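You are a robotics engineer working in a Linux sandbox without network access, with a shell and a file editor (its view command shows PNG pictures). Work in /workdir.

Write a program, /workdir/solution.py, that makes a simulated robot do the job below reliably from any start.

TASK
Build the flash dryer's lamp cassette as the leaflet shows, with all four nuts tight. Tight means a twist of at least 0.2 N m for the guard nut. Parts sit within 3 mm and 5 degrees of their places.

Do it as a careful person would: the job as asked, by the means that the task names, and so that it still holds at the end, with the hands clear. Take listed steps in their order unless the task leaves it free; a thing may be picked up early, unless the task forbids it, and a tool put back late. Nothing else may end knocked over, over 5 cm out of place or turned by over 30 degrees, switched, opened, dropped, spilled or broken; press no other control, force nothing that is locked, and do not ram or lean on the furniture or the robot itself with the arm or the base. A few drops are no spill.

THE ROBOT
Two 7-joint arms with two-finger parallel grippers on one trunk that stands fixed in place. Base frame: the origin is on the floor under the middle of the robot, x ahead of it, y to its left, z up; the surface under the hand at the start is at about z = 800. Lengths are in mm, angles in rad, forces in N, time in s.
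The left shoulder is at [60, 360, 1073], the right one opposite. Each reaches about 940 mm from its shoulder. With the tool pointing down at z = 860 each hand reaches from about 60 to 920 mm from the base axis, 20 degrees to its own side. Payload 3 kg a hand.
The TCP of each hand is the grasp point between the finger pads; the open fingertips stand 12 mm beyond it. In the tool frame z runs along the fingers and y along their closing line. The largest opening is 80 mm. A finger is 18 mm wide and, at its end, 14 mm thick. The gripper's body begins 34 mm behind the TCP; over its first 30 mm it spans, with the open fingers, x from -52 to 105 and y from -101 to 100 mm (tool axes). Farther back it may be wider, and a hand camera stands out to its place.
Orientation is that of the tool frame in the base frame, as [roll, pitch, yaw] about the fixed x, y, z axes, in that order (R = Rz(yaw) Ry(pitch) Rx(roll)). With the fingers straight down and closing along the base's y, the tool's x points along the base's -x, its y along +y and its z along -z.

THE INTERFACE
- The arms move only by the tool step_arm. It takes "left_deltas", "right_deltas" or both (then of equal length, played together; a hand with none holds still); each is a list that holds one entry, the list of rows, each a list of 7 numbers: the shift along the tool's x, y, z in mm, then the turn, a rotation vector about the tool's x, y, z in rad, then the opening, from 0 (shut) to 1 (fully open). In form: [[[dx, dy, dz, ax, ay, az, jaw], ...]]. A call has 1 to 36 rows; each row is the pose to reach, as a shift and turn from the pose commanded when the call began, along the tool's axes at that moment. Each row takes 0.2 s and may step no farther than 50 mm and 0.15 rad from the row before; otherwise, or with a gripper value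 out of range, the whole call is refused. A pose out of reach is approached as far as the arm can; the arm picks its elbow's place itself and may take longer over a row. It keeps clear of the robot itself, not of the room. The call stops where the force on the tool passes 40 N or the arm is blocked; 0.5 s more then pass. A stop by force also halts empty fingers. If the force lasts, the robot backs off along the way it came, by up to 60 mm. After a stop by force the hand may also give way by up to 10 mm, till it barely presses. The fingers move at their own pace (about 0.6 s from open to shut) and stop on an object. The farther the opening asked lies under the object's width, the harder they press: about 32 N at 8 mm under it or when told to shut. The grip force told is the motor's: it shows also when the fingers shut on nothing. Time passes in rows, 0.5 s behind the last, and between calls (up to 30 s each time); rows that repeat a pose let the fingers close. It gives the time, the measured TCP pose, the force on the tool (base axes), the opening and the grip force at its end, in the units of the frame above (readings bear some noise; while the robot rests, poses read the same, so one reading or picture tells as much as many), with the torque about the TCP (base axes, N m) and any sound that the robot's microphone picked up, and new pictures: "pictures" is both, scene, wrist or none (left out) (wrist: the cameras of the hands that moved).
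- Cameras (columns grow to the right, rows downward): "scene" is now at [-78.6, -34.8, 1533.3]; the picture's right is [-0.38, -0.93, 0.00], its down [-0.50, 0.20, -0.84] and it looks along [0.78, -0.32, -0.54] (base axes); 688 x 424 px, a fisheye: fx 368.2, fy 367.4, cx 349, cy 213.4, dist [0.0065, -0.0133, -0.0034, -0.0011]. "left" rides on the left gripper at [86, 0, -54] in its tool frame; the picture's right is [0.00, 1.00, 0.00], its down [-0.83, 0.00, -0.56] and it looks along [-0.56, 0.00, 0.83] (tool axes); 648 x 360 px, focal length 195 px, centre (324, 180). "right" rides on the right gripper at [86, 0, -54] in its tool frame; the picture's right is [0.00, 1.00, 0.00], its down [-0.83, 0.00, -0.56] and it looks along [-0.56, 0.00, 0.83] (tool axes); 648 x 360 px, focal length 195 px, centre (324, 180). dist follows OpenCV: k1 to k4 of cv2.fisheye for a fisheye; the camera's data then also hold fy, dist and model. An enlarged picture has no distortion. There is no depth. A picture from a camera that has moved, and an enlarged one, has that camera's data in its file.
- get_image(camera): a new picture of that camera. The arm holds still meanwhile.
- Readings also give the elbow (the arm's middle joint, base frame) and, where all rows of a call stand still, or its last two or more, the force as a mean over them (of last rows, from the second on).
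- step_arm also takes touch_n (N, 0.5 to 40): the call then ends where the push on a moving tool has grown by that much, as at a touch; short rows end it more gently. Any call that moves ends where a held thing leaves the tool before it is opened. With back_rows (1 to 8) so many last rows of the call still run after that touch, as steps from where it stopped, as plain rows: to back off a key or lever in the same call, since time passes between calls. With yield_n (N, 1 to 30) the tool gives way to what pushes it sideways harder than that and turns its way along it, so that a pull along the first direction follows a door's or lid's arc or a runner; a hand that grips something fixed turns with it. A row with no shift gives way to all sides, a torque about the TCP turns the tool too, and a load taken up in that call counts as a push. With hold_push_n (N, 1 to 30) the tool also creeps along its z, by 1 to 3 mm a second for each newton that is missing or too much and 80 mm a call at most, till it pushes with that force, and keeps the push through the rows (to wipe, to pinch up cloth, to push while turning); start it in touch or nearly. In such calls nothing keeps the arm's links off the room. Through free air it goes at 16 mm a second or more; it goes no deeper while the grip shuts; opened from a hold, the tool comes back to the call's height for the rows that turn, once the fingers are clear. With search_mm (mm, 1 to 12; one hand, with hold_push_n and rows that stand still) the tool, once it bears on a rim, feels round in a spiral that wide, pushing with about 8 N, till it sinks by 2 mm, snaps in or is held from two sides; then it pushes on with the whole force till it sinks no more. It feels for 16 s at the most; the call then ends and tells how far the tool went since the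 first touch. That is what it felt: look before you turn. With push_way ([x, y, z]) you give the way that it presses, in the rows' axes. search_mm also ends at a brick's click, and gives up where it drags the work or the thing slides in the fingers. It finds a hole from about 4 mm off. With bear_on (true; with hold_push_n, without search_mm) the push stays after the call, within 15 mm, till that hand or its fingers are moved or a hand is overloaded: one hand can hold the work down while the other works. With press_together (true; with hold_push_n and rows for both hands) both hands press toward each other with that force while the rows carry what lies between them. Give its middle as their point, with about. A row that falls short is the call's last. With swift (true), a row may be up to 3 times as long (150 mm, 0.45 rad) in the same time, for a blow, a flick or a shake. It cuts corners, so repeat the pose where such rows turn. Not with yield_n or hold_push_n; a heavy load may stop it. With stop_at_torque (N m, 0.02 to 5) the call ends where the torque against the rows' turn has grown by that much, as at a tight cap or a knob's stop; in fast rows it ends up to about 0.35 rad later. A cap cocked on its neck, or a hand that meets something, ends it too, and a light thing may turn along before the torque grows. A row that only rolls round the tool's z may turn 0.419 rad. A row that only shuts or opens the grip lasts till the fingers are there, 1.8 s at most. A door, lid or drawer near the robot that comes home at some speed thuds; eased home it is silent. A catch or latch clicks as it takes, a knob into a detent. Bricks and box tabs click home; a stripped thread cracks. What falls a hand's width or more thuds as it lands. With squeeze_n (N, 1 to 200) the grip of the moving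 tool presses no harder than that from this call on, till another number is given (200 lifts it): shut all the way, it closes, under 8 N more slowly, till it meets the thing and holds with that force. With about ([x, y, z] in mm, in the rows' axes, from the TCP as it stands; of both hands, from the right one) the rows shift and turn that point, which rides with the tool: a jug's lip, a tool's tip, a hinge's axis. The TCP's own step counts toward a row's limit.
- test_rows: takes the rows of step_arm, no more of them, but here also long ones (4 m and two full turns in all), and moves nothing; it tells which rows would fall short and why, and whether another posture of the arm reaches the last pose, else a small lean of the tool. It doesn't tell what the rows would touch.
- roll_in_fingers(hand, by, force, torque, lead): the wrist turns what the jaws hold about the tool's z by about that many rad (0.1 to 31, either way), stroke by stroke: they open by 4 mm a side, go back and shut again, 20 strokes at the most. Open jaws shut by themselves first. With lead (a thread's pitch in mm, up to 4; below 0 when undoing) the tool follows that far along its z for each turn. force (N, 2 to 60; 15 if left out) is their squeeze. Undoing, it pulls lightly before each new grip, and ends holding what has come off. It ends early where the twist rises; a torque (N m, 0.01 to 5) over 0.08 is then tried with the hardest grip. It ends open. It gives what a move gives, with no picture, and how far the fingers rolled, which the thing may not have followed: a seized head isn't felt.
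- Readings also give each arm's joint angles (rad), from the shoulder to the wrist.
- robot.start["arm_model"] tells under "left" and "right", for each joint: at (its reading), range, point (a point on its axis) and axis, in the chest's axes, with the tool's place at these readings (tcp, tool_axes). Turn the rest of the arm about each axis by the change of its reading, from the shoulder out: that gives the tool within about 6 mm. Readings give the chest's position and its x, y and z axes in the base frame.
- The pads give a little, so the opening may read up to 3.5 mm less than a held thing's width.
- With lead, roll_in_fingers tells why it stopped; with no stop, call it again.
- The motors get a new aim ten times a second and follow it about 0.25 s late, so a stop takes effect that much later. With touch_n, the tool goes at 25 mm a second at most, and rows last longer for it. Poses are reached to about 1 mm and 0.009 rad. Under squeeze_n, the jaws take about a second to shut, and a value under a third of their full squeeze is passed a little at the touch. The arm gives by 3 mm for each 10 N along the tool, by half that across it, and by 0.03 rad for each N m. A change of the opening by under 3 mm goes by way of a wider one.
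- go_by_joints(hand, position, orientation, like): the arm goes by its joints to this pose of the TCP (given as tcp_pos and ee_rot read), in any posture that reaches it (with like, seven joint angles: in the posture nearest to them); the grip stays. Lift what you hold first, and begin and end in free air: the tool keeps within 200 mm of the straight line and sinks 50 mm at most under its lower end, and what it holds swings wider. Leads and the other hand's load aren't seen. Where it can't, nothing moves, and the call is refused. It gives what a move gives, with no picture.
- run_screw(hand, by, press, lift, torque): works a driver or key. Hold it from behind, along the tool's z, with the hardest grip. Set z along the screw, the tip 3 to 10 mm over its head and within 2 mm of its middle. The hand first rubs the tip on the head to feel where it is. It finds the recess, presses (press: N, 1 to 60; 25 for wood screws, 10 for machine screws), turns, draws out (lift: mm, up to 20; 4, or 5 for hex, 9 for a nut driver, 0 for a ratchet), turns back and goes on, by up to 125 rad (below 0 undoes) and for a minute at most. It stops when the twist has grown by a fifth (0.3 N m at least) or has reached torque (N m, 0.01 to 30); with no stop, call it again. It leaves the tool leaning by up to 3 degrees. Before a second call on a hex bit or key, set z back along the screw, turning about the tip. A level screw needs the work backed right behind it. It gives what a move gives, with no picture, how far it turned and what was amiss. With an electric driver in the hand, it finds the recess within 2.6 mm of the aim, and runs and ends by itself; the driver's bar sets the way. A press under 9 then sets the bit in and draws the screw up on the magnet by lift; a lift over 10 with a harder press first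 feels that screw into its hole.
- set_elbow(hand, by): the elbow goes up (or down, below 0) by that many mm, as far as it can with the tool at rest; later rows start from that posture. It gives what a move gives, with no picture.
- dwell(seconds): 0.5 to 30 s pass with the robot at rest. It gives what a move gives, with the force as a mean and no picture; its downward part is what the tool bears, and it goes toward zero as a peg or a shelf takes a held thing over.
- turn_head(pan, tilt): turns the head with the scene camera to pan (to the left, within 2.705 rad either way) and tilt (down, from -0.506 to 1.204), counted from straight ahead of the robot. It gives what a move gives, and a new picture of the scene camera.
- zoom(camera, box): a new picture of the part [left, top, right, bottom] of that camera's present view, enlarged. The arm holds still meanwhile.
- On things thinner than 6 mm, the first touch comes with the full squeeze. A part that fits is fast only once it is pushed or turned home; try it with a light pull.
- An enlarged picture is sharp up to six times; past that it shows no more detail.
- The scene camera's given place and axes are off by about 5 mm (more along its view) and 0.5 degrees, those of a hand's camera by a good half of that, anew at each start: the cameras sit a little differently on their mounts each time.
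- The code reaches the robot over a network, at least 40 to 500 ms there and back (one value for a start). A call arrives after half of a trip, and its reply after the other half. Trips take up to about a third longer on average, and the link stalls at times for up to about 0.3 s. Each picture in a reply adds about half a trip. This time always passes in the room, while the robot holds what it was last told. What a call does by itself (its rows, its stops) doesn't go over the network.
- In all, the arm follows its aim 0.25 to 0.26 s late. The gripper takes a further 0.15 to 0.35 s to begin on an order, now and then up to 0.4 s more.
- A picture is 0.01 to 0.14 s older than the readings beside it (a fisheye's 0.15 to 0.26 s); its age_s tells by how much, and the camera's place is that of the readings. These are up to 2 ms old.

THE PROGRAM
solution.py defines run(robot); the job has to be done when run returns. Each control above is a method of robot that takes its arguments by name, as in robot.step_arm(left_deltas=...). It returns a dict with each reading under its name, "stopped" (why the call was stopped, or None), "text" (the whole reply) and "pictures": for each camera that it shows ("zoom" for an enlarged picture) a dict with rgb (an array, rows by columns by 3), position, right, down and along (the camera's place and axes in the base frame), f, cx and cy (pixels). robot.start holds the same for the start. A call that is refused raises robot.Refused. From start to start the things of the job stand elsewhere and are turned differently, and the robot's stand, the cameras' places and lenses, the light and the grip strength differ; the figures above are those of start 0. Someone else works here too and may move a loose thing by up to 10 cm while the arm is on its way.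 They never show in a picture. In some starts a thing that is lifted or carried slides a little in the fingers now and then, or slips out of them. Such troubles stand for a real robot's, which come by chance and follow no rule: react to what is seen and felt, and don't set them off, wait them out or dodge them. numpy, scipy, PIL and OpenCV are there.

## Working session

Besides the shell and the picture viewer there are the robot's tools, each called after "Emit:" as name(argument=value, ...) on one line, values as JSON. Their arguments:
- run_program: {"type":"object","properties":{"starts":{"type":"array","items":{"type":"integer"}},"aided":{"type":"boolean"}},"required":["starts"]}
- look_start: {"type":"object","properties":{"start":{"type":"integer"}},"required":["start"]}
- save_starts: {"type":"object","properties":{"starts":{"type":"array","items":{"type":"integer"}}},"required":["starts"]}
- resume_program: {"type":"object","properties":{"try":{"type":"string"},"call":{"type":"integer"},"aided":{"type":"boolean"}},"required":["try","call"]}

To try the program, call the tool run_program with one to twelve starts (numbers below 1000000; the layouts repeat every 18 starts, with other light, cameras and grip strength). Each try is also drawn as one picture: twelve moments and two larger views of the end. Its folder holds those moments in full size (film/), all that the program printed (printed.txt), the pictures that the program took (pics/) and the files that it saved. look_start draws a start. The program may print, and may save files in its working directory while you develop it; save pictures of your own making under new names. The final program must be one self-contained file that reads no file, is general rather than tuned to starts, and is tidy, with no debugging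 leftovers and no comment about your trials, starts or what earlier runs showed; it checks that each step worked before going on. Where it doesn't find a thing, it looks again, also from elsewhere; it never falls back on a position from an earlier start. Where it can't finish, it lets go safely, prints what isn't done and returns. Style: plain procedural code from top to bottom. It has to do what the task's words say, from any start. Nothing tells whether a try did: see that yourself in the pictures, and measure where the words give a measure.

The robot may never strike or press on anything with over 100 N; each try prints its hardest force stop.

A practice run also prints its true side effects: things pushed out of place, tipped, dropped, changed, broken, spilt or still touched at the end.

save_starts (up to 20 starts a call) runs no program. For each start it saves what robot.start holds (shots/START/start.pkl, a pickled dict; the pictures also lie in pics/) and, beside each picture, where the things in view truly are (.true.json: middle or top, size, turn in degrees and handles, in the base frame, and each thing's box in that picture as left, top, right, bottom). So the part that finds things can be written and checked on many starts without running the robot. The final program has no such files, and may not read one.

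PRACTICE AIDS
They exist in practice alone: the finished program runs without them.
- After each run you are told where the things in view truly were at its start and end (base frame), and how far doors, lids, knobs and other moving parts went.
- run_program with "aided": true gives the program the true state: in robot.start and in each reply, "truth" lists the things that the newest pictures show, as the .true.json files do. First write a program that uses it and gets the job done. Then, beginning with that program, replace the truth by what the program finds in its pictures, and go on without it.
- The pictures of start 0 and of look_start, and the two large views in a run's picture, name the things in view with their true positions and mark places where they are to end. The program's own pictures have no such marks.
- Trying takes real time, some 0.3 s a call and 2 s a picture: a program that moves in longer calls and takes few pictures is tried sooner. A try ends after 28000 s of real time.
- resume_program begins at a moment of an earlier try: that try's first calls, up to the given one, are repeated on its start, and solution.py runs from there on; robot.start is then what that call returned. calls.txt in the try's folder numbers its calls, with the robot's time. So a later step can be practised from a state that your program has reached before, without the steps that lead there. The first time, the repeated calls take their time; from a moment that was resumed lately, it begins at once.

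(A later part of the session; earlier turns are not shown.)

```bash
cd /workdir && cat src/c_fit.py src/d_world.py
```

```text
# ---------------------------------------------------------------- fitting models to pictures

def project(view, points):
    """Pixel positions (array indices) of points of the base frame."""
    local = (np.asarray(points, float) - view["pose"][:3, 3]) @ view["pose"][:3, :3]
    return view["centre"] + view["f"] * local[..., :2] / np.maximum(local[..., 2:], 1.0)


def pixels_per_mm(view, point):
    return view["f"] / max((point - view["pose"][:3, 3]) @ view["pose"][:3, 2], 1.0)


def own_edges(shape, eye):
    """The edge points that a model shows to the eye, one to a spot, with their directions (model's frame)."""
    flanks = []
    for start, end, radius in shape["rods"]:
        axis = unit(end - start)
        off = eye - start - axis * ((eye - start) @ axis)
        lean = min(radius / max(np.linalg.norm(off), 1e-6), 1.0)
        for side in (-1, 1):
            out = radius * (lean * unit(off) + side * np.sqrt(1 - lean ** 2) * np.cross(axis, unit(off)))
            flanks.append((start + out, end + out))
    points, ways = along_lines(flanks, shape["flank_step"])
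    points, ways = np.vstack([shape["points"], points]), np.vstack([shape["ways"], ways])
    shown = np.flatnonzero(np.isinf(first_hit(shape, points + unit(eye - points), eye - points)))
    sight = pose_of_axes(eye, (0.5, 0.8, 0.3), eye)[:3, :2] * np.linalg.norm(eye)
    spots = np.floor(unit(points[shown] - eye) @ sight / shape["step"]) @ (1, 1e4)
    shown = np.sort(shown[np.unique(spots, return_index=True)[1]])
    return points[shown], ways[shown]


def hidden(points, eye, things):
    """Which points lie behind one of the things (pairs of model and pose)."""
    behind = np.zeros(len(points), bool)
    for shape, T in things:
        local = carry(inverse(T), points)
        way = carry(inverse(T), eye) - local
        near = np.linalg.norm(np.cross(local, unit(way)), axis=1) < shape["radius"]
        if near.any():
            behind[near] |= np.isfinite(first_hit(shape, local[near], way[near]))
    return behind


def in_picture(view, pixels):
    height, width = view["rgb"].shape[:2]
    return (pixels > 3).all(-1) & (pixels < (width - 4, height - 4)).all(-1)


def shown_edges(view, shape, T, others=()):
    """The model's edge points that lie in the picture, behind neither the hand nor other things."""
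    eye = view["pose"][:3, 3]
    points, ways = own_edges(shape, carry(inverse(T), eye))
    placed = carry(T, points)
    shown = in_picture(view, project(view, placed))
    shown[shown] = ~hidden(placed[shown], eye, [*view["fingers"], *others])
    return points[shown], ways[shown]


def edge_pixels(view, T, points, ways):
    """Where edge points fall in the picture, and the direction across the edge there."""
    pixels = project(view, carry(T, points))
    along = unit(project(view, carry(T, points + 0.1 * ways)) - pixels)
    return pixels, along[:, ::-1] * (-1, 1)


def gradients(view, blur, linear=False):
    """Slopes along columns and rows of the picture's log colours, or of its light itself."""
    if (blur, linear) not in view["slopes"]:
        smooth = cv2.GaussianBlur(view["rgb"].astype(np.float32) ** (2 if linear else 1), (0, 0), blur)
        smooth = smooth if linear else np.log(smooth + 25)
        view["slopes"][blur, linear] = [cv2.Scharr(smooth, cv2.CV_32F, *d, scale=1 / 32) for d in ((1, 0), (0, 1))]
    return view["slopes"][blur, linear]


def to_keep(views):
    """Copies of views without the bulky slopes that were worked out for them."""
    return [dict(view, slopes={}) for view in views]


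def sample(image, pixels):
    pixels = pixels.astype(np.float32)
    return cv2.remap(image, pixels[..., 0], pixels[..., 1], cv2.INTER_LINEAR)


def edge_strength(view, pixels, across, linear):
    """How strong an edge of the given direction is at pixels (edge points x trials x 2)."""
    gx, gy = (sample(g, pixels) for g in gradients(view, 1.0, linear))
    nx, ny = across.astype(np.float32).T[:, :, None, None]
    with_it, against = gx * nx + gy * ny, gy * nx - gx * ny
    size = np.sqrt(np.einsum("ijk,ijk->ij", with_it, with_it))
    return np.maximum(size - 1.5 * np.sqrt(np.einsum("ijk,ijk->ij", against, against)), 0)


def match_edges(view, shape, T, reach, others, exact):
    """Pair the model's edge points with the picture's edges within reach (mm) of them.

    Log colours tell which edge it is. The light itself tells its exact place, since lenses blur that evenly.
    """
    points, ways = shown_edges(view, shape, T, others)
    if len(points) == 0:
        return dict(points=points, found=np.zeros((0, 2)), across=np.zeros((0, 2)), weight=np.zeros(0), reach=1)
    pixels, across = edge_pixels(view, T, points, ways)
    reach = max(2.0, reach * pixels_per_mm(view, carry(T, points.mean(0))))
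    steps, each = np.arange(-int(reach) - 3, int(reach) + 4), np.arange(len(points))
    trials = pixels[:, None] + steps[:, None] * across[:, None]
    strength, light = (edge_strength(view, trials, across, linear) for linear in (False, exact))
    middle = strength[:, 3:-3]
    merit = (middle >= strength[:, 2:-4]) * (middle > strength[:, 4:-2]) * middle / (middle + 0.04)
    best = (merit * np.exp(-(steps[3:-3] / reach) ** 2)).argmax(1)
    top = best + 3
    for _ in range(2):
        top = top + np.argmax([light[each, top + k] for k in (-1, 0, 1)], axis=0) - 1
    left, middle, right = (light[each, top + k] for k in (-1, 0, 1))
    offset = steps[top] + np.clip(0.5 * (right - left) / np.maximum(2 * middle - left - right, 1e-6), -0.5, 0.5)
    return dict(points=points, found=pixels + offset[:, None] * across, across=across, weight=merit[each, best],
                reach=reach)


def misses(view, T, match):
    return ((project(view, carry(T, match["points"])) - match["found"]) * match["across"]).sum(1)


def adjust(scene_at, leeway, reaches, others=()):
    """Find the numbers x for which the (view, model, pose) triples of scene_at(x) fit best.

    leeway tells how far each number is expected to lie from zero.
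    """
    leeway = np.array(leeway, float)
    x = np.zeros(len(leeway))
    for reach in reaches:
        matches = [match_edges(view, shape, T, reach, others, True) for view, shape, T in scene_at(x)]
        weight = np.concatenate([m["weight"] for m in matches])
        scale = np.concatenate([np.full(len(m["weight"]), 0.3 * m["reach"]) for m in matches])

        def all_misses(x):
            return np.concatenate([misses(view, T, m) for (view, _, T), m in zip(scene_at(x), matches)])

        start = all_misses(x)
        slope = np.column_stack([(all_misses(x + 0.01 * d) - start) / 0.01 for d in np.diag(leeway)])
        step = np.zeros(len(x))
        for _ in range(6):
            trust = weight / (scale ** 2 + (start + slope @ step) ** 2) / 4
            step = -np.linalg.solve(slope.T * trust @ slope + np.eye(len(x)), slope.T * trust @ start + x / leeway)
        x = x + step * leeway
    return x


def agreement(views, shape, T, others=(), within=0.5):
    """The share of the model's visible edges that the pictures show, and their number."""
    hits = []
    for view in views:
        match = match_edges(view, shape, T, 2 * within, others, False)
        hits.append((abs(misses(view, T, match)) < match["reach"] / 2) * np.minimum(match["weight"] / 0.3, 1))
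    hits = np.concatenate(hits)
    return hits.sum() / max(len(hits), 1), len(hits)


def refine(views, shape, T, leeway, reaches, others=(), frame=None):
    """The pose near T that fits the pictures; leeway is for shifts and turns along a frame's or the base's axes."""
    frame = pose(T[:3, 3]) if frame is None else frame
    inside = inverse(frame) @ T

    def moved(x):
        return frame @ pose(x[:3], x[3:]) @ inside

    return moved(adjust(lambda x: [(view, shape, moved(x)) for view in views], leeway, reaches, others))


def edge_maps(view, spread):
    """For each of 12 directions, how clear an edge (0 to 255) lies within spread pixels."""
    if ("maps", spread) not in view["slopes"]:
        gx, gy = gradients(view, 1.0 if spread < 4 else 2.0)
        xx, xy, yy = (gx * gx).sum(2), (gx * gy).sum(2), (gy * gy).sum(2)
        turns = [(float(np.cos(a)), float(np.sin(a))) for a in np.arange(12) * np.pi / 12]
        sizes = [np.sqrt(abs(c * c * xx + 2 * c * s * xy + s * s * yy)) for c, s in turns]
        maps = [np.maximum(sizes[k] - 1.5 * sizes[k - 6], 0) for k in range(12)]
        maps = [cv2.dilate((255 * m / (m + 0.02)).astype(np.uint8), disc(spread // 2)) for m in maps]
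        view["slopes"]["maps", spread] = np.array([cv2.GaussianBlur(m, (0, 0), 0.3 + spread / 4) for m in maps])
    return view["slopes"]["maps", spread]


def search(views, shape, poses, shifts, slack, others=()):
    """Each pose at its best shift, the best fit first. Edges may lie about slack mm off."""
    results = []
    maps = [edge_maps(view, int(slack * pixels_per_mm(view, poses[0][:3, 3]))) for view in views]
    for T in poses:
        score = np.zeros(len(shifts))
        for view, clear in zip(views, maps):
            points, ways = shown_edges(view, shape, T, others)
            across = edge_pixels(view, T, points[::2], ways[::2])[1]
            direction = np.round(np.arctan2(across[:, 1], across[:, 0]) * 12 / np.pi).astype(int) % 12
            pixels = project(view, carry(T, points[::2]) + shifts[:, None]) + 0.5
            pixels = np.clip(pixels, 0, (clear.shape[2] - 1, clear.shape[1] - 1)).astype(int)
            score += (clear[direction, pixels[..., 1], pixels[..., 0]] / 255 - 0.3).sum(1)
        results.append((score.max(), shifted(T, shifts[score.argmax()])))
    return [T for _, T in sorted(results, key=lambda result: -result[0])]


def lattice(*axes):
    """All sums of whole multiples of steps; each axis is a step and the largest multiple."""
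    counts = itertools.product(*[range(-count, count + 1) for _, count in axes])
    return np.array(list(counts)) @ np.array([step for step, _ in axes], float)


# ---------------------------------------------------------------- the height map

MAP_CORNER, MAP_SIZE = np.array([-330.0, -620.0]), (850, 1240)


def cells_of(job, points):
    """The cells of the height map (1 mm each) under the points."""
    cells = np.round(points[..., :2] - job["bench"][:2, 3] - MAP_CORNER).astype(int)
    return np.clip(cells[..., 0], 0, MAP_SIZE[0] - 1), np.clip(cells[..., 1], 0, MAP_SIZE[1] - 1)


def level(job, above_plate):
    return job["bench"][2, 3] + above_plate


def stamp(job, heights, shape, T):
    """Raise the height map to the top of a thing."""
    rows, columns = cells_of(job, carry(T, shape["skin"]))
    window = np.s_[rows.min():rows.max() + 1, columns.min():columns.max() + 1]
    flat = np.mgrid[window].reshape(2, -1).T + job["bench"][:2, 3] + MAP_CORNER
    sky = carry(inverse(T), np.column_stack([flat, np.full(len(flat), level(job, 400))]))
    top = level(job, 400) - 500 * first_hit(shape, sky, np.tile(-500 * T[2, :3], (len(sky), 1)))
    heights[window] = np.maximum(heights[window], top.reshape(heights[window].shape))


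def fixed_heights(job):
    """The height map of the bench without any parts."""
    heights = np.full(MAP_SIZE, level(job, -100), np.float32)
    for box in jig_blocks():
        stamp(job, heights, model(blocks=[box]), job["bench"])
    stamp(job, heights, CASSETTE, job["bench"])
    stamp(job, heights, LEAFLET, job["leaflet"])
    return heights


def terrain(job, *without):
    """The height map with all known parts but these. Its widened copies are kept with it."""
    heights = job["fixed"].copy()
    for part in job["parts"]:
        if not any(part is other for other in without):
            stamp(job, heights, SHAPES[part["kind"]], part["pose"])
    return {0: heights}


def headroom(job, ground, points, margin):
    """How far each point lies over the ground, once that is widened (or narrowed) by margin."""
    if margin not in ground:
        ground[margin] = (cv2.dilate if margin > 0 else cv2.erode)(ground[0], disc(abs(margin)))
    return points[..., 2] - ground[margin][cells_of(job, points)]


def obstacles(job, near, without=None):
    """The known things that could hide something at this pose."""
    things = [(SHAPES[part["kind"]], part["pose"]) for part in job["parts"] if part is not without]
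    things += [(CASSETTE, job["bench"]), (BOARD_ALONE, job["bench"])]
    return [(shape, T) for shape, T in things if distance(T, near) < shape["radius"] + 130]


def rests_along(job, ground, shape, T, eye):
    """The poses on the line of sight at which a model rests on the ground, the lowest first."""
    way = (T[:3, 3] - eye) / (T[2, 3] - eye[2])
    skin = carry(T, shape["skin"])
    rises = np.arange(level(job, TABLE_TOP), level(job, 60), 0.5) - skin[:, 2].min()
    free = (headroom(job, ground, skin + rises[:, None, None] * way, -3) > -0.3).all(1)
    rests = free & ~np.append(False, free[:-1])
    return [shifted(T, rise * way) for rise in rises[rests]] or [T]


# ---------------------------------------------------------------- finding the parts

COUNTS = dict(guard=1, bar=2, lamp=4, nut=4, saddle=8)
SMALL = ("saddle", "nut")
CORES = dict({kind: cloud([box + [[1], [-1]] for box in shape["blocks"]], 5)
              for kind, shape in SHAPES.items() if shape["blocks"]},
             lamp=0.7 * SHAPES["lamp"]["skin"], nut=0.7 * SHAPES["nut"]["skin"])
GRID = 2.0
FLAT, FREE = (3, 3, 1e-3, 1e-5, 1e-5, 0.15), (3, 3, 3, 0.2, 0.2, 0.2)


def tints(rgb):
    """Log brightness, redness and blueness."""
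    red, green, blue = np.moveaxis(np.log(rgb.astype(np.float32) + 6), -1, 0)
    return np.stack([green, red - green, blue - green], -1)


def likeness(kind, tint):
    """From 0 to 1, how much a tint, taken against the board's, is that of a kind of thing."""
    light, red, blue = np.moveaxis(tint, -1, 0)
    if kind == "plate":
        tests = [(-0.17 - red) / 0.05, (blue - 0.24) / 0.05, (light + 0.5) / 0.15]
    elif kind == "guard":
        tests = [(blue - 0.13) / 0.07, (0.1 - abs(red + 0.14)) / 0.04, (light + 0.8) / 0.2]
    elif kind == "bar":
        tests = [(-0.7 - light) / 0.3, blue / 0.15]
    elif kind == "lamp":
        tests = [(red - 0.25) / 0.15, (blue + 2.2 * red) / 0.2]
    elif kind == "nut":
        tests = [(-blue - 1.6 * red - 0.12) / 0.15, (red + 0.15) / 0.05]
    else:
        tests = [(light - 0.18) / 0.25, (blue - 0.1) / 0.07]
    return np.clip(np.min(tests, axis=0), 0, 1)


def top_view(views, corner, size, z):
    """The level plane at z as the views show it: its points, their tints, and which are seen."""
    flat = np.moveaxis(np.mgrid[0:size[0]:GRID, 0:size[1]:GRID], 0, -1) + corner
    points = np.dstack([flat, np.full(flat.shape[:2], z)])
    rgb, seen = np.zeros(points.shape, np.uint8), np.zeros(flat.shape[:2], bool)
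    for view in views:
        pixels = project(view, points)
        inside = in_picture(view, pixels)
        rgb[inside] = sample(cv2.GaussianBlur(view["rgb"], (0, 0), 1), pixels)[inside]
        seen |= inside
    return points, tints(rgb), seen


def stencil(boxes, yaw, rim):
    """A filter that answers 1 to filled rectangles (x and y spans) with an empty rim around them."""
    half = int((max(np.linalg.norm(np.abs(box).max(1)) for box in boxes) + rim) / GRID) + 1
    cells = np.moveaxis(np.mgrid[-half:half + 1, -half:half + 1], 0, -1) * GRID @ pose(turn=yaw * UP)[:2, :2]
    inside = np.zeros(cells.shape[:2], np.float32)
    for box in boxes:
        low, high = np.transpose(box)
        inside[((cells >= low) & (cells <= high)).all(-1)] = 1
    around = cv2.dilate(inside, disc(int(rim / GRID))) - cv2.dilate(inside, disc(int(rim / GRID / 2)))
    return inside / inside.sum() - 0.7 * around / around.sum()


def best_fits(like, boxes, yaws, rim):
    """For each cell, the best answer of the stencil and the yaw that gives it."""
    answers = np.array([cv2.filter2D(like, -1, stencil(boxes, yaw, rim), borderType=cv2.BORDER_CONSTANT)
                        for yaw in yaws])
    return answers.max(0), np.asarray(yaws)[answers.argmax(0)]


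def peak(values):
    return np.unravel_index(values.argmax(), values.shape)


def footprint(kind):
    """The rectangles that a part fills from above, the yaws to try, and the least answer worth a look."""
    if kind in SMALL:
        return [((-10, 10), (-10, 10))], [0.0], 0.07
    if kind == "lamp":
        return [((-76, 76), (-6, 6))], np.arange(0, 180, 3) * DEG, 0.3
    return [box.T[:2] for box in SHAPES[kind]["blocks"]], np.arange(0, 180, 3) * DEG, 0.3


def resting_turns(kind):
    """The ways in which a small part can lie on a flat surface, at all yaws."""
    if kind == "nut":
        lies = [((0, 0, 0), 15), ((180, 0, 0), 15)] + [((tilt, 0, 0), 360) for tilt in (20, 38, 57, 90, 120, 150)]
    else:
        lies = [((0, 0, 0), 180), ((180, 0, 0), 180), ((90, 0, 0), 360), ((0, 90, 0), 360)]
    return [pose(turn=yaw * DEG * UP) @ pose(turn=np.array(tip) * DEG)
            for tip, whole in lies for yaw in range(0, whole, 15 if kind == "nut" else 10)]


def leaning_turns():
    """The ways in which a saddle can lean on an edge."""
    leans = [pose(turn=28 * DEG * axis) for axis in ring((0, 0, 0), UP, 1, 8)]
    return [lean @ T for lean in leans for T in resting_turns("saddle")[::2]]


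def merit(views, shape, T, others):
    share, count = agreement(views, shape, T, others, 0.6)
    return (share - 0.5) * count


def best_refined(views, shape, poses, leeway, others):
    fits = [refine(views, shape, T, leeway, reaches, others)
            for T in poses for reaches in ((2.5, 1.8, 1.2, 0.8), (1.0, 0.8))]
    return max(fits, key=lambda T: merit(views, shape, T, others))


def showing(views, shape, T):
    return [view for view in views if in_picture(view, project(view, carry(T, shape["skin"]))).mean() > 0.15]


def fit_small(job, ground, views, kind, place):
    """The pose of a saddle or nut that is seen from one side near this place."""
    shape, eye = SHAPES[kind], views[0]["pose"][:3, 3]
    T = rests_along(job, ground, shape, pose(place), eye)[0]
    views = [min(views, key=lambda view: abs(project(view, place) - np.divide(view["rgb"].shape[1::-1], 2)).max())]
    others = obstacles(job, T)
    sight = pose_of_axes(place, (0, 1, 0), place - eye)
    shifts = lattice((1.5 * sight[:3, 0], 9), (1.5 * sight[:3, 1], 7))
    found = search(views, shape, [T @ turn for turn in resting_turns(kind)], shifts, 1.2, others)
    T = best_refined(views, shape, found[:5], (3, 3, 1, 0.1, 0.1, 0.15), others)
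    uneven = np.ptp(headroom(job, ground, T[:3, 3] + lattice((3 * X, 9), (3 * Y, 9)), 0)) > 3
    if kind == "saddle" and uneven and agreement(views, shape, T, others, 0.6)[0] < 0.85:
        shifts = lattice((1.5 * sight[:3, 0], 4), (1.5 * sight[:3, 1], 4))
        found = search(views, shape, [pose(T[:3, 3]) @ turn for turn in leaning_turns()], shifts, 1.6, others)
        T = best_refined(views, shape, found[:6] + [T], (3, 3, 1, 0.2, 0.2, 0.2), others)
    return best_refined(views, shape, rests_along(job, ground, shape, T, eye), FLAT, others)


def fit_long(job, ground, views, kind, place, yaw):
    """The pose of a lamp, a bar or the guard that is seen from one side near this place and yaw."""
    shape, eye, T = SHAPES[kind], views[0]["pose"][:3, 3], pose(place, yaw * UP)
    views, others = showing(views, shape, T), obstacles(job, T)
    if not views:
        return T
    poses = [P for k in range(-3, 4) for P in rests_along(job, ground, shape, turned(T, k * DEG * UP), eye)]
    poses = products([T, *poses], turns_about(X, (0, 90) if kind == "bar" else (0,)))
    found = search(views, shape, poses, lattice((1.5 * T[:3, 0], 9), (1.5 * T[:3, 1], 7)), 1.2, others)
    T = best_refined(views, shape, found[:5], FLAT, others)
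    return best_refined(views, shape, rests_along(job, ground, shape, T, eye), FLAT, others)


def board_tint(job, view):
    """The board's tint in a wide view. Other things are told by how their tints differ from it."""
    points, tint, seen = top_view([view], job["bench"][:2, 3] + BOARD[0, :2], np.ptp(BOARD, axis=0), level(job, -8))
    beside = abs(carry(inverse(job["bench"]), points)).max(2) > 130
    return np.median(tint[seen & beside], axis=0)


def colouring(views, kind, T, others):
    """How much the pictures have a part's colour where it would show."""
    likes = []
    for view in views:
        eye, points = view["pose"][:3, 3], carry(T, CORES[kind])
        pixels = project(view, points)
        shown = in_picture(view, pixels) & ~hidden(points, eye, [*view["fingers"], *others])
        likes += list(likeness(kind, tints(sample(view["rgb"], pixels[None])[0]) - view["board"])[shown])
    return np.mean(likes) if likes else 0.0


def is_there(views, kind, T, others):
    """Whether the pictures show such a part at this pose, by its edges and its colour."""
    share, edges = agreement(views, SHAPES[kind], T, others, 0.8)
    coloured = colouring(views, kind, T, others)
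    trace('   there?', kind, T, share, edges, coloured)
    if kind == "saddle":
        return (share - 0.45) * edges > 18
    return edges > 25 and share > 0.4 and coloured > 0.1


def find_parts(job, views):
    """Add the parts that these views, all from one place, show and that are not known yet."""
    points, tint, seen = top_view(views, job["bench"][:2, 3] + (-230, -520), (620, 1040), level(job, 4))
    eye, local = views[0]["pose"][:3, 3], carry(inverse(job["bench"]), points)
    tint -= views[0]["board"]
    shade = cv2.medianBlur(np.clip(-100 * tint[..., 0] * seen, 0, 50).astype(np.uint8), 31) / 100
    tint[..., 0] += 0.6 * shade
    on_table = eye + (points - eye) * (level(job, TABLE_TOP) - eye[2]) / (level(job, 4) - eye[2])
    seen &= (abs(local[..., 1]) < TABLE[1, 1]) & (local[..., 0] > TABLE[0, 0] - 10)

    def covered(shape, T):
        mask = hidden(on_table.reshape(-1, 3), eye, [(shape, T)]).reshape(seen.shape)
        return cv2.dilate(mask.astype(np.uint8), disc(1)) > 0

    known = [(SHAPES[part["kind"]], part["pose"]) for part in job["parts"]]
    for shape, T in [(LEAFLET, job["leaflet"]), *views[0]["fingers"], *known]:
        seen &= ~covered(shape, T)
    for kind, count in COUNTS.items():
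        boxes, yaws, least = footprint(kind)
        untried, answer, views = np.ones(seen.shape, bool), None, to_keep(views)
        for _ in range(count + 6):
            if len(parts_of(job, kind)) >= count:
                break
            if answer is None:
                answer, yaw = best_fits(likeness(kind, tint) * seen, boxes, yaws, 30 if kind in SMALL else 12)
            cell = peak(answer * untried)
            if answer[cell] < least:
                break
            untried &= np.linalg.norm(points - points[cell], axis=2) > 12
            if kind in SMALL:
                T = fit_small(job, terrain(job), views, kind, points[cell])
            else:
                T = fit_long(job, terrain(job), views, kind, points[cell], yaw[cell])
            if is_there(views, kind, T, obstacles(job, T)):
                job["parts"].append(dict(kind=kind, pose=T, views=to_keep(showing(views, SHAPES[kind], T)), tries=0))
                seen, answer = seen & ~covered(SHAPES[kind], T), None


def parts_of(job, kind):
    return [part for part in job["parts"] if part["kind"] == kind]


def forget(job, part):
    job["parts"] = [other for other in job["parts"] if other is not part]


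def sits_in(job, part, seat):
    """Whether a part is in this place. A nut is once it is started on its stud."""
    kind, off = seat[0], inverse(job["bench"] @ seat[1]) @ part["pose"]
    if kind != part["kind"] or np.hypot(*off[:2, 3]) > 2.8 or abs(off[2, 3]) > dict(saddle=2.2, nut=10).get(kind, 3.5):
        return False
    alike = SYMMETRIES[kind][(SYMMETRIES[kind] * off).sum((1, 2)).argmax()]
    return turn_between(off, alike) < (8 if kind == "nut" else 4) * DEG


def is_seated(job, part):
    return any(sits_in(job, part, seat) for seat in SEATS)


def open_seats(job):
    return [seat for seat in SEATS if not any(sits_in(job, part, seat) for part in job["parts"])]


def find_bench(view):
    """The rough pose of the cassette in a wide view, or None."""
    points, tint, seen = top_view([view], (350, -700), (750, 1400), TABLE_HEIGHT - TABLE_TOP)
    middle = seen & (abs(points[..., 0] - 700) < 180) & (abs(points[..., 1]) < 420)
    warm = middle & (tint[..., 2] < np.median(tint[middle][:, 2]))
    frame = [((-104, 104), (74, 114)), ((-104, 104), (-114, -74)), ((80, 104), (-74, 74)), ((-104, -80), (-74, 74))]
    like = likeness("plate", tint - np.median(tint[warm], axis=0)) * seen
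    answer, yaw = best_fits(like, frame, np.arange(-40, 41, 4) * DEG, 24)
    cell = peak(answer)
    trace('bench', answer[cell])
    if answer[cell] < 0.25:
        return None
    return refine([view], CASSETTE, pose(points[cell], yaw[cell] * UP), FLAT, (8, 6, 4, 3))


def find_leaflet(job, view):
    """The pose of the leaflet, which leans back behind the board, or None."""
    behind = [job["bench"] @ pose((270, 0, TABLE_TOP + 3), yaw * DEG * UP) @ pose(turn=(0, 29.4 * DEG, 0))
              for yaw in range(-30, 31, 2)]
    found = search([view], LEAFLET, behind, lattice(((6, 0, 0), 16), ((0, 6, 0), 30)), 7)
    fits = [refine([view], LEAFLET, T, (9, 9, 0.3, 0.003, 0.02, 0.05), (10, 6, 4, 2)) for T in found[:3]]
    T = max(fits, key=lambda T: agreement([view], LEAFLET, T, within=1.5)[0])
    trace('leaflet', agreement([view], LEAFLET, T, within=1.5), inverse(job['bench']) @ T)
    return T if agreement([view], LEAFLET, T, within=1.5)[0] > 0.5 else None
```

```bash
cd /workdir && cat src/e_arm.py src/f_look.py
```

```text
# ---------------------------------------------------------------- the arms

SIDES = dict(left=1, right=-1)
DOWN = pose(turn=(0, np.pi, 0))
WIDEST, SHUT, FINGERTIP = 80.0, 0.0, 12.0
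UPPER_ARM, FOREARM, WRIST_ASIDE, WRIST_BACK = 326.6, 392.8, 88.0, 207.0
FULL_STRETCH, MOST_TWIST, MOST_BEND = 715.0, 150 * DEG, 104 * DEG
FINGER_POINTS, HAND_POINTS = cloud(finger_blocks(0.01), 4.5), cloud(HAND_BLOCKS, 10)
WRIST_POINTS = np.vstack([ring((0, y, 0), (0, 1, 0), 58, 18) for y in range(-120, 121, 12)])
CLEARANCE = 20.0
PARKED_JOINTS = [-0.72, -0.3, 0.0, 2.4, 0.0, 1.1, -0.72]


def tool_pose(place, yaw=0.0, lean=(0, 0, 0)):
    """The tool pointing down with this yaw, then leaning by a level rotation vector."""
    return pose(place, lean) @ pose(turn=yaw * UP) @ DOWN


def pad_upward(T):
    """The steepest way up that runs along the finger pads."""
    return unit(UP - T[:3, 1] * T[2, 1])


def shoulder(job, hand):
    return np.add(job["readings"]["chest position"], (60, 360 * SIDES[hand], 0))


def arm_span(job, hand, tools):
    return tools[..., :3, 3] - WRIST_BACK * tools[..., :3, 2] - shoulder(job, hand)


def posture(job, hand, tools):
    """For tool poses: the arm's stretch, the last joint from the middle of its range, and the wrist's bend."""
    x, y, z = np.einsum("...i,...ij->j...", arm_span(job, hand, tools), tools[..., :3, :3])
    out = np.hypot(x, y) - WRIST_ASIDE
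    stretch = np.hypot(out, z)
    fold = np.arccos(np.clip((FOREARM ** 2 + stretch ** 2 - UPPER_ARM ** 2) / (2 * FOREARM * stretch), -1, 1))
    return stretch, wrapped(np.arctan2(-y, -x) + SIDES[hand] * np.pi / 4), np.arctan2(z, out) + fold


def strain(job, hand, tools):
    """How awkward tool poses are for an arm; inf for those it cannot take."""
    stretch, twist, bend = posture(job, hand, tools)
    lean = np.arccos(np.clip(-tools[..., 2, 2], -1, 1))
    cost = (lean / 0.5) ** 2 + np.maximum((stretch - FULL_STRETCH) / 20 + 1, 0) ** 2 + (twist / MOST_TWIST) ** 6
    possible = (stretch < FULL_STRETCH) & (abs(twist) < MOST_TWIST) & (bend < MOST_BEND) & (lean < 51 * DEG)
    return np.where(possible, cost, np.inf)


def spread(points, gap):
    """Where points of the shut fingers are once these are open."""
    return points + np.sign(points) * (0, gap / 2, 0)


def room_for_hand(job, ground, hand, T, gap, margin=2):
    """The least height of fingers, hand and wrist over the ground."""
    outward = pose_of_axes(T[:3, 3], np.cross(T[:3, 2], arm_span(job, hand, T)), T[:3, 2])
    body = np.vstack([carry(T, HAND_POINTS), carry(outward, WRIST_POINTS - (WRIST_ASIDE, 0, WRIST_BACK))])
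    fingers = carry(T, spread(FINGER_POINTS, gap))
    return min(headroom(job, ground, fingers, margin).min(), headroom(job, ground, body, max(margin, 5)).min() - 2)


def call(job, control, **arguments):
    """Use one of the robot's controls and keep the readings."""
    reply = getattr(job["robot"], control)(**arguments)
    job["readings"].update(reply)
    trace_call(job, control, arguments, reply)
    return reply


def reading(job, hand, name):
    return np.array(job["readings"][hand + "_" + name])


def tool_now(job, hand):
    return pose(reading(job, hand, "tcp_pos"), Rotation.from_euler("xyz", reading(job, hand, "ee_rot")).as_rotvec())


def steps(A, B, stride):
    """The rows of the straight way from A to B."""
    count = int(max(distance(A, B) / stride, turn_between(A, B) / 0.12)) + 1
    return [between(A, B, k / count) for k in range(1, count + 1)]


def step_rows(job, hand, rows, opening=None, **options):
    """Run rows of shifts and turns. Tells whether the tool got through unstopped."""
    if opening is not None:
        job["openings"][hand] = opening
    rows = [[*map(float, row), job["openings"][hand] / WIDEST] for row in rows]
    return not call(job, "step_arm", **{hand + "_deltas": [rows]}, **options)["stopped"]


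def follow(job, hand, poses, opening=None, **options):
    """Move the tool through the poses, a row each. Tells whether it got through unstopped."""
    for first in range(0, len(poses), 36):
        rows = inverse(tool_now(job, hand)) @ poses[first:first + 36]
        if not step_rows(job, hand, [[*T[:3, 3], *turn_of(T)] for T in rows], opening, **options):
            return False
    return True


def set_fingers(job, hand, opening, **options):
    step_rows(job, hand, [np.zeros(6)], opening, **options)
    return reading(job, hand, "finger_gap")


def feel_to(job, hand, T, force=6.0):
    """Move slowly and straight to a pose. Tells whether the tool got there without a touch."""
    return follow(job, hand, steps(tool_now(job, hand), T, 5.0), touch_n=force)


def bearing(job, hand, T):
    """A tool pose as place, yaw and lean. The yaw counts whole turns as the wrist has to."""
    lean = unit(np.cross(-UP, T[:3, 2])) * angle_between(-UP, T[:3, 2])
    x, y, _ = arm_span(job, hand, T)
    rough = np.arctan2(y, x) + posture(job, hand, T)[1] - SIDES[hand] * np.pi / 4
    return np.array([*T[:3, 3], rough + wrapped(yaw_of(pose(turn=-lean) @ T @ DOWN) - rough), *lean])


def through(stops, stride=40.0):
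    """The rows that lead through some bearings."""
    tools = []
    for a, b in zip(stops, stops[1:]):
        way = b - a
        count = int(max(np.linalg.norm(way[:3]) / stride, (abs(way[3]) + np.linalg.norm(way[4:])) / 0.125)) + 1
        tools += [tool_pose(at[:3], at[3], at[4:]) for at in np.linspace(a, b, count + 1)[1:]]
    return tools


def safe_height(job, ground, hand, T):
    """How high the tool must be at this place for hand and load to pass over everything."""
    gap = max(job["openings"][hand], reading(job, hand, "finger_gap"))
    room = room_for_hand(job, ground, hand, T, gap, 12)
    if job["held"]:
        load = carry(T @ inverse(job["held"]["grip"]), SHAPES[job["held"]["kind"]]["skin"])
        room = min(room, headroom(job, ground, load, 12).min())
    return max(T[2, 3] + CLEARANCE - room, level(job, 50))


def fly(job, hand, goal):
    """Take the tool over everything on the bench to the goal, or to a safe height above it."""
    ground, now = terrain(job), tool_now(job, hand)
    ways = []
    for retreat in (0, 60, 120, 180):
        stops = np.array([bearing(job, hand, T) for T in (now, now, goal, goal)])
        stops[1:3, 0] = np.minimum(stops[1:3, 0], stops[:, 0].max() - retreat)
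        stops[:, 2] = np.maximum(stops[:, 2], max(safe_height(job, ground, hand, T) for T in through(stops, 16)))
        stretch, _, bend = np.max(posture(job, hand, np.array(through(stops))), axis=1)
        short = max(stretch - FULL_STRETCH, WRIST_BACK * (bend - MOST_BEND), 0)
        ways.append((stops[:, 2].mean() + retreat / 3 + 20 * short, stops))
    stops = min(ways, key=lambda way: way[0])[1]
    top, over = raised(now, stops[0, 2] - now[2, 3]), raised(goal, stops[3, 2] - goal[2, 3])
    end = raised(goal, max(safe_height(job, ground, hand, goal) - goal[2, 3], 0))
    arrived = follow(job, hand, steps(now, top, 25) + through(stops) + steps(over, end, 20) + [end])
    trace('  travel', hand, end, 'at', stops[:, 2], 'q', reading(job, hand, 'joint angles'), reading(job, hand, 'elbow'))
    return arrived and distance(tool_now(job, hand), end) < 12 and turn_between(tool_now(job, hand), end) < 0.1


def parking_pose(hand):
    return tool_pose((380, 640 * SIDES[hand], 1080))


def park(job, hand):
    """Take a hand that is high in the air to its side, with the arm unwound and out of the scene camera's view."""
    T = parking_pose(hand)
    try:
        call(job, "go_by_joints", hand=hand, position=T[:3, 3].tolist(), like=PARKED_JOINTS,
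             orientation=Rotation.from_matrix(T[:3, :3]).as_euler("xyz").tolist())
    except job["robot"].Refused:
        follow(job, hand, through([bearing(job, hand, tool_now(job, hand)), bearing(job, hand, T)]))


def retire(job, hand):
    """Take a hand from the bench to its side. Where a joint's end stops it, the wrist is eased before it goes on."""
    for _ in range(4):
        if fly(job, hand, parking_pose(hand)) or tool_now(job, hand)[2, 3] > level(job, 190):
            break
        now = tool_now(job, hand)
        start, twist = bearing(job, hand, now), posture(job, hand, now)[1]
        follow(job, hand, through([start, start + (0, 0, 40, -0.2 * twist, *(-0.4 * start[4:]))]))
    park(job, hand)


def travel(job, hand, goal, opening=None):
    """Fly to a goal, by way of the arm's side if it has wound up to a joint's end. Tells whether it got there."""
    if opening is not None:
        job["openings"][hand] = opening
    arrived = fly(job, hand, goal)
    if not arrived and "at its end" in job["readings"]["text"]:
        retire(job, hand)
        arrived = fly(job, hand, goal)
    return arrived


def use_hand(job, hand):
    """Let this hand (or none) work over the bench, with its arm unwound; the other one waits at its side."""
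    busy = job["hand"]
    if busy and (busy != hand or abs(reading(job, busy, "joint angles")[[2, 4]]).max() > 1.2):
        retire(job, busy)
    job["hand"] = hand


# ---------------------------------------------------------------- looking

MOUNT = pose_of_axes((86.2, 0, -54), (-0.8273, 0, -0.5617), (-0.5617, 0, 0.8273))
MOUNT_LEEWAY = (4, 4, 4, 0.008, 0.008, 0.008, 0.005, 0.003, 0.003)
TILES = [(-90, 370), (-90, -370), (170, 310), (170, -310), (-90, 120), (-90, -120), (130, 0)]
LOOKOUTS = [("left", 130, 330), ("left", 140, 80), ("left", -110, 330), ("left", -90, 80),
            ("right", 140, -100), ("right", 130, -330), ("right", -110, -330), ("right", -90, -100)]


def corrected(view, x):
    """A view with corrections to its camera's place, turn, focal length and centre."""
    return dict(view, pose=view["pose"] @ pose(x[:3], x[3:6]), f=view["f"] * (1 + x[6]),
                centre=view["centre"] + view["f"] * x[7:9])


def zoom(job, camera, middle, height):
    """A view of the part of a camera's picture around this pixel."""
    size = np.array(job["robot"].start["pictures"][camera]["rgb"].shape[1::-1])
    box = np.round(np.multiply(min(height, size[1]), (1 if camera == "scene" else size[0] / size[1], 1)))
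    corner = np.clip(np.round(middle - box / 2), 0, size - box)
    picture = call(job, "zoom", camera=camera, box=[int(v) for v in (*corner, *(corner + box))])["pictures"]["zoom"]
    view = dict(rgb=picture["rgb"], pose=pose_of_axes(picture["position"], picture["down"], picture["along"]),
                f=picture["f"], centre=np.array([picture["cx"], picture["cy"]]) - 0.5,
                fingers=[], slopes={}, board=job["board tints"].get(camera))
    if camera in SIDES:
        job["offsets"][camera].append((tool_now(job, camera) @ MOUNT - view["pose"])[:3, 3])
        view["pose"] = shifted(view["pose"], np.mean(job["offsets"][camera][-12:], axis=0))
        view["tool"] = view["pose"] @ inverse(MOUNT)
        own = finger_blocks(reading(job, camera, "finger_gap") - 1) + HAND_BLOCKS[:1]
        view["fingers"] = [(model(blocks=own), view["tool"])]
    trace_view(job, camera, view)
    return corrected(view, job["corrections"][camera])


def hand_view(job, hand, points, margin):
    """A view of these points and margin mm around them from a hand's camera."""
    whole = job["robot"].start["pictures"][hand]
    camera = dict(pose=tool_now(job, hand) @ MOUNT, f=whole["f"], centre=np.array([whole["cx"], whole["cy"]]))
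    camera = corrected(camera, job["corrections"][hand])
    around = np.vstack([points + margin * way for way in (*np.eye(3), *-np.eye(3))])
    pixels = np.clip(project(camera, around), 0, whole["rgb"].shape[1::-1])
    width, height = np.ptp(pixels, axis=0)
    return zoom(job, hand, (pixels.min(0) + pixels.max(0)) / 2, max(height, width / 1.8, 60))


def whole_view(job, hand):
    return zoom(job, hand, np.zeros(2), np.inf)


def scene_view(job, point, height):
    """A view around a point from the scene camera, this many pixels high."""
    whole = job["scene picture"]
    local = carry(inverse(pose_of_axes(whole["position"], whole["down"], whole["along"])), point)
    lens = np.array([[whole["f"], 0, whole["cx"]], [0, whole["fy"], whole["cy"]], [0, 0, 1]])
    middle = cv2.fisheye.distortPoints((local[:2] / local[2])[None, None], lens, np.array(whole["dist"]))
    return zoom(job, "scene", middle[0, 0], height)


def face(job, point):
    x, y, z = point - job["scene picture"]["position"]
    reply = call(job, "turn_head", pan=float(np.arctan2(y, x)), tilt=float(np.arctan2(-z, np.hypot(x, y))))
    job["scene picture"] = reply["pictures"]["scene"]
    call(job, "dwell", seconds=0.5)


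def locate_bench(job):
    """Find cassette and leaflet roughly, with the scene camera."""
    for x, y in ((700, -50), (700, 250), (700, -350), (550, 0)):
        face(job, np.array([x, y, TABLE_HEIGHT]))
        view = scene_view(job, (x, y, TABLE_HEIGHT), 300)
        job["bench"] = find_bench(view)
        if job["bench"] is not None:
            job["board tints"]["scene"] = board_tint(job, view)
            face(job, job["bench"][:3, 3])
            if locate_leaflet(job):
                return
    raise RuntimeError("the cassette and its leaflet are not to be seen")


def locate_leaflet(job):
    leaflet = find_leaflet(job, scene_view(job, carry(job["bench"], (330, 0, 100)), 200))
    if leaflet is not None:
        job["leaflet"] = leaflet
        job["fixed"] = fixed_heights(job)
    return leaflet is not None


def within_reach(job, hand, place, spin, lean):
    """A tool pose at this place or nearer, spun from the arm's plane and leaning away from the shoulder."""
    outward = unit((place - shoulder(job, hand)) * (1, 1, 0))
    T = tool_pose(place, np.arctan2(outward[1], outward[0]) + spin, lean * np.cross(outward, UP))
    while posture(job, hand, T)[0] > FULL_STRETCH - 20:
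        T = shifted(T, -5 * outward)
    return T


def calibrate_hand(job, hand):
    """Look at the cassette from all sides, and fit how the camera sits and where the cassette is."""
    use_hand(job, hand)
    middle = job["bench"][:3, 3]
    outward = unit((middle - shoulder(job, hand)) * (1, 1, 0))
    views = []
    for spin, lean, short in ((85, 0, 10), (0, 25, 90), (-90, 0, 10), (-180, 25, 20)):
        T = within_reach(job, hand, middle - short * outward + 125 * UP, spin * SIDES[hand] * DEG, lean * DEG)
        travel(job, hand, T, WIDEST)
        views.append(hand_view(job, hand, carry(job["bench"], CASSETTE["skin"]), 8))
    rough = search(views, CASSETTE, [job["bench"]], lattice(((3, 0, 0), 8), ((0, 3, 0), 8)), 6)[0]

    def bench_at(x):
        return rough @ pose(x[9:12], x[12] * UP)

    x = adjust(lambda x: [(corrected(view, x), CASSETTE, bench_at(x)) for view in views],
               (*MOUNT_LEEWAY, 6, 6, 2, 0.02), (8, 7, 6, 5, 4, 3, 2, 1.5, 1, 1))
    views = [corrected(view, x) for view in views]
    trace('calibrated', hand, x[:3], x[3:9] * 1000, bench_at(x), [agreement([v], CASSETTE, bench_at(x)) for v in views])
    if agreement(views, CASSETTE, bench_at(x))[0] < 0.4:
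        return False
    job["corrections"][hand], job["bench"] = x[:9], bench_at(x)
    job["board tints"][hand] = np.median([board_tint(job, view) for view in views], axis=0)
    return True


def scene_views(job):
    use_hand(job, None)
    return [scene_view(job, carry(job["bench"], (x, y, 0)), 112) for x, y in TILES]


def calibrate_scene(job):
    """Fit how the scene camera sits, now that the hands have measured where the cassette is."""
    use_hand(job, None)
    view = scene_view(job, job["bench"][:3, 3], 112)
    rough = search([view], CASSETTE, [job["bench"]], lattice((2 * X, 18), (2 * Y, 14)), 3)[0]
    seen, expected = (project(view, T[:3, 3]) for T in (rough, job["bench"]))
    first = np.zeros(9)
    first[3:5] = (seen - expected)[::-1] * (1, -1) / view["f"]
    job["corrections"]["scene"] = first + adjust(lambda x: [(corrected(view, first + x), CASSETTE, job["bench"])],
                                                 (5, 5, 8, 0.01, 0.01, 0.01, 0.005, 0.001, 0.001), (5, 3, 2, 1.5, 1))
    trace('scene', job['corrections']['scene'][:3], job['corrections']['scene'][3:] * 1000, agreement([corrected(view, job['corrections']['scene'])], CASSETTE, job['bench']))


def all_found(job):
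    return len(job["parts"]) == len(SEATS)


def survey(job):
    """Bring the list of parts up to date: from the scene camera, and from above for what that misses."""
    views = scene_views(job)
    built = [kind for kind in SHAPES if any(is_seated(job, part) for part in parts_of(job, kind))]
    for part in job["parts"]:
        if part["kind"] in built[:-1] and is_seated(job, part):
            continue
        shape, others = SHAPES[part["kind"]], obstacles(job, part["pose"], part)
        near = showing(views, shape, part["pose"])
        if near and agreement(near, shape, part["pose"], others)[1] > 25:
            T = refine(near, shape, part["pose"], (1, 1, *FLAT[2:5], 0.01), (2.5, 1.5, 1), others)
            if not is_there(near, part["kind"], T, others):
                forget(job, part)
    find_parts(job, views)
    for hand, x, y in LOOKOUTS:
        if not all_found(job):
            use_hand(job, hand)
            travel(job, hand, within_reach(job, hand, carry(job["bench"], (x, y, 180)), 0, 0), WIDEST)
            middles = carry(job["bench"], list(itertools.product((x - 65, x + 65), (y - 60, y + 60), [0])))
            find_parts(job, [hand_view(job, hand, middle, 90) for middle in middles])
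    job["surveyed"] = True


def refit_small(part, view, others):
    """A saddle's or nut's pose in a first close view. The earlier view helps to tell which side is up."""
    kind, shape, before = part["kind"], SHAPES[part["kind"]], part["pose"]
    eye = (part["views"] + [view])[0]["pose"][:3, 3]
    sight = pose_of_axes(eye, Y, before[:3, 3] - eye)[:3, :3].T
    turns = [turned(before, k * DEG * UP) for k in (0, -8, 8)]
    T = search([view], shape, turns, lattice(*zip(2 * sight, (4, 4, 10))), 2, others)[0]
    T = best_refined([view], shape, [T], FREE, others)
    lies = products(turns_about(X, (0, 90, 180, 270)), turns_about(UP, (0, 90) if kind == "saddle" else (0,)))
    fits = []
    for lie in (*lies, *products(turns_about(Y, (90, 270)), turns_about(UP, (0, 90)))):
        pairs = [([v], best_refined([v], shape, [P @ lie], FREE, others))
                 for v, P in zip([view] + part["views"], (T, before))]
        fits.append((sum(merit(views, shape, P, others) for views, P in pairs), pairs[0][1]))
    return max(fits, key=lambda fit: fit[0])[1]


def refit(job, part, view, rough):
    """Fit a part's pose to a new view. Tells whether that shows the part there.

    A single view tells heights poorly, so the part is taken to lie level unless it clearly does not.
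    """
    kind, shape, T = part["kind"], SHAPES[part["kind"]], part["pose"]
    ground, others = terrain(job, part), obstacles(job, T, part)
    views = [view] if rough else part["views"] + [view]
    rests = []
    if rough and kind in SMALL:
        T = refit_small(part, view, others)
    else:
        rests = [fit_long(job, ground, views, kind, T[:3, 3], yaw_of(T))] if rough else []
        T = best_refined(views, shape, [T, *rests], FREE if kind in SMALL else (3, 3, 3, 0.03, 0.03, 0.1), others)
    trace('  refit', kind, part['pose'], '->', T, merit(views, shape, T, others))
    if not is_seated(job, dict(part, pose=T)):
        rests += rests_along(job, ground, shape, turned(T, righting(T)), view["pose"][:3, 3])
        rest = best_refined(views, shape, rests, FLAT, others)
        near = distance(rest, T) + shape["radius"] * turn_between(rest, T) < (3 if kind in SMALL else 6)
        sunk = headroom(job, ground, carry(T, shape["skin"]), -3).min() < -3
        trace('  rests', rest, near, sunk, merit(views, shape, rest, others))
        if near or merit(views, shape, rest, others) > (0.4 if sunk else 0.9) * merit(views, shape, T, others):
            T = rest
    part["pose"], part["views"] = T, to_keep([view])
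    return is_there([view], kind, T, others)


def check_part(job, hand, part, rough):
    """Look at a part with a hand's camera. If it is not there, it is struck off the list."""
    kind, T = part["kind"], part["pose"]
    views = [hand_view(job, hand, carry(T, SHAPES[kind]["skin"]), 28 if rough else 14)]
    if refit(job, part, views[0], rough):
        return True
    forget(job, part)
    if kind in SMALL:
        T = fit_small(job, terrain(job), views, kind, T[:3, 3])
    else:
        T = fit_long(job, terrain(job), views, kind, T[:3, 3], yaw_of(T))
    if is_there(views, kind, T, obstacles(job, T)):
        part["pose"] = T
        job["parts"].append(part)
        return True
    job["surveyed"] = False
    return False


def check_grip(job, hand):
    """Fit how the held part sits in the fingers, and where the cassette under it is by now."""
    part = job["held"]
    kind, shape = part["kind"], SHAPES[part["kind"]]
    skin = carry(tool_now(job, hand) @ inverse(part["grip"]), shape["skin"])
    close = skin if kind in SMALL else carry(tool_now(job, hand), [(0, 0, 10), (100, 0, 10)])
    views = [whole_view(job, hand), hand_view(job, hand, np.vstack([close, close - 25 * UP]), 12)]
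    tool = views[-1]["tool"]
    frame = pose_of_axes(tool[:3, 3], tool[:3, 1], pad_upward(tool))
    T = tool @ inverse(part["grip"])
    others = [(CASSETTE, job["bench"])]
    pitches = [turned(T, k * (4 if kind in SMALL else 1.5) * DEG * tool[:3, 1], tool[:3, 3]) for k in range(-6, 7)]
    shifts = lattice((frame[:3, 0], 12), (frame[:3, 2], 8))
    slid, tipped = (search(views, shape, poses, shifts, 1, others)[0] for poses in ([T], pitches))
    fits = []
    for start, doubt in ((T, 0), (slid, 0.05), (tipped, 0.15)):
        T = refine(views, shape, start, (2, 0.5, 2, 0.01, 0.03, 0.01), (2, 1.5, 1, 0.6), others, frame)
        share, count = agreement(views, shape, T, others, 0.6)
        fits.append((share * count / (count + 15) - doubt, T))
    T = max(fits, key=lambda fit: fit[0])[1]
    trace('  grip', inverse(part['grip']), '->', inverse(tool) @ T, [fit[0] for fit in fits])
    if is_there(views, kind, T, others):
        part["grip"] = inverse(T) @ tool
    follow_bench(job, views, [(shape, T)])


def follow_bench(job, views, others):
    """The board can creep on the table: fit the cassette anew, and move what is built with it."""
    others = others + [(SHAPES[part["kind"]], part["pose"]) for part in job["parts"]]
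    bench = refine(views, CASSETTE, job["bench"], (0.5, 0.5, 0.01, 1e-4, 1e-4, 0.001), (2, 1.2, 0.8), others)
    trace('  bench', (bench - job['bench'])[:3, 3], yaw_of(bench) * 1000, agreement(views, CASSETTE, bench, others))
    if agreement(views, CASSETTE, bench, others)[0] > 0.35:
        for part in [part for part in job["parts"] if is_seated(job, part)]:
            part["pose"] = bench @ inverse(job["bench"]) @ part["pose"]
        job["bench"] = bench
```

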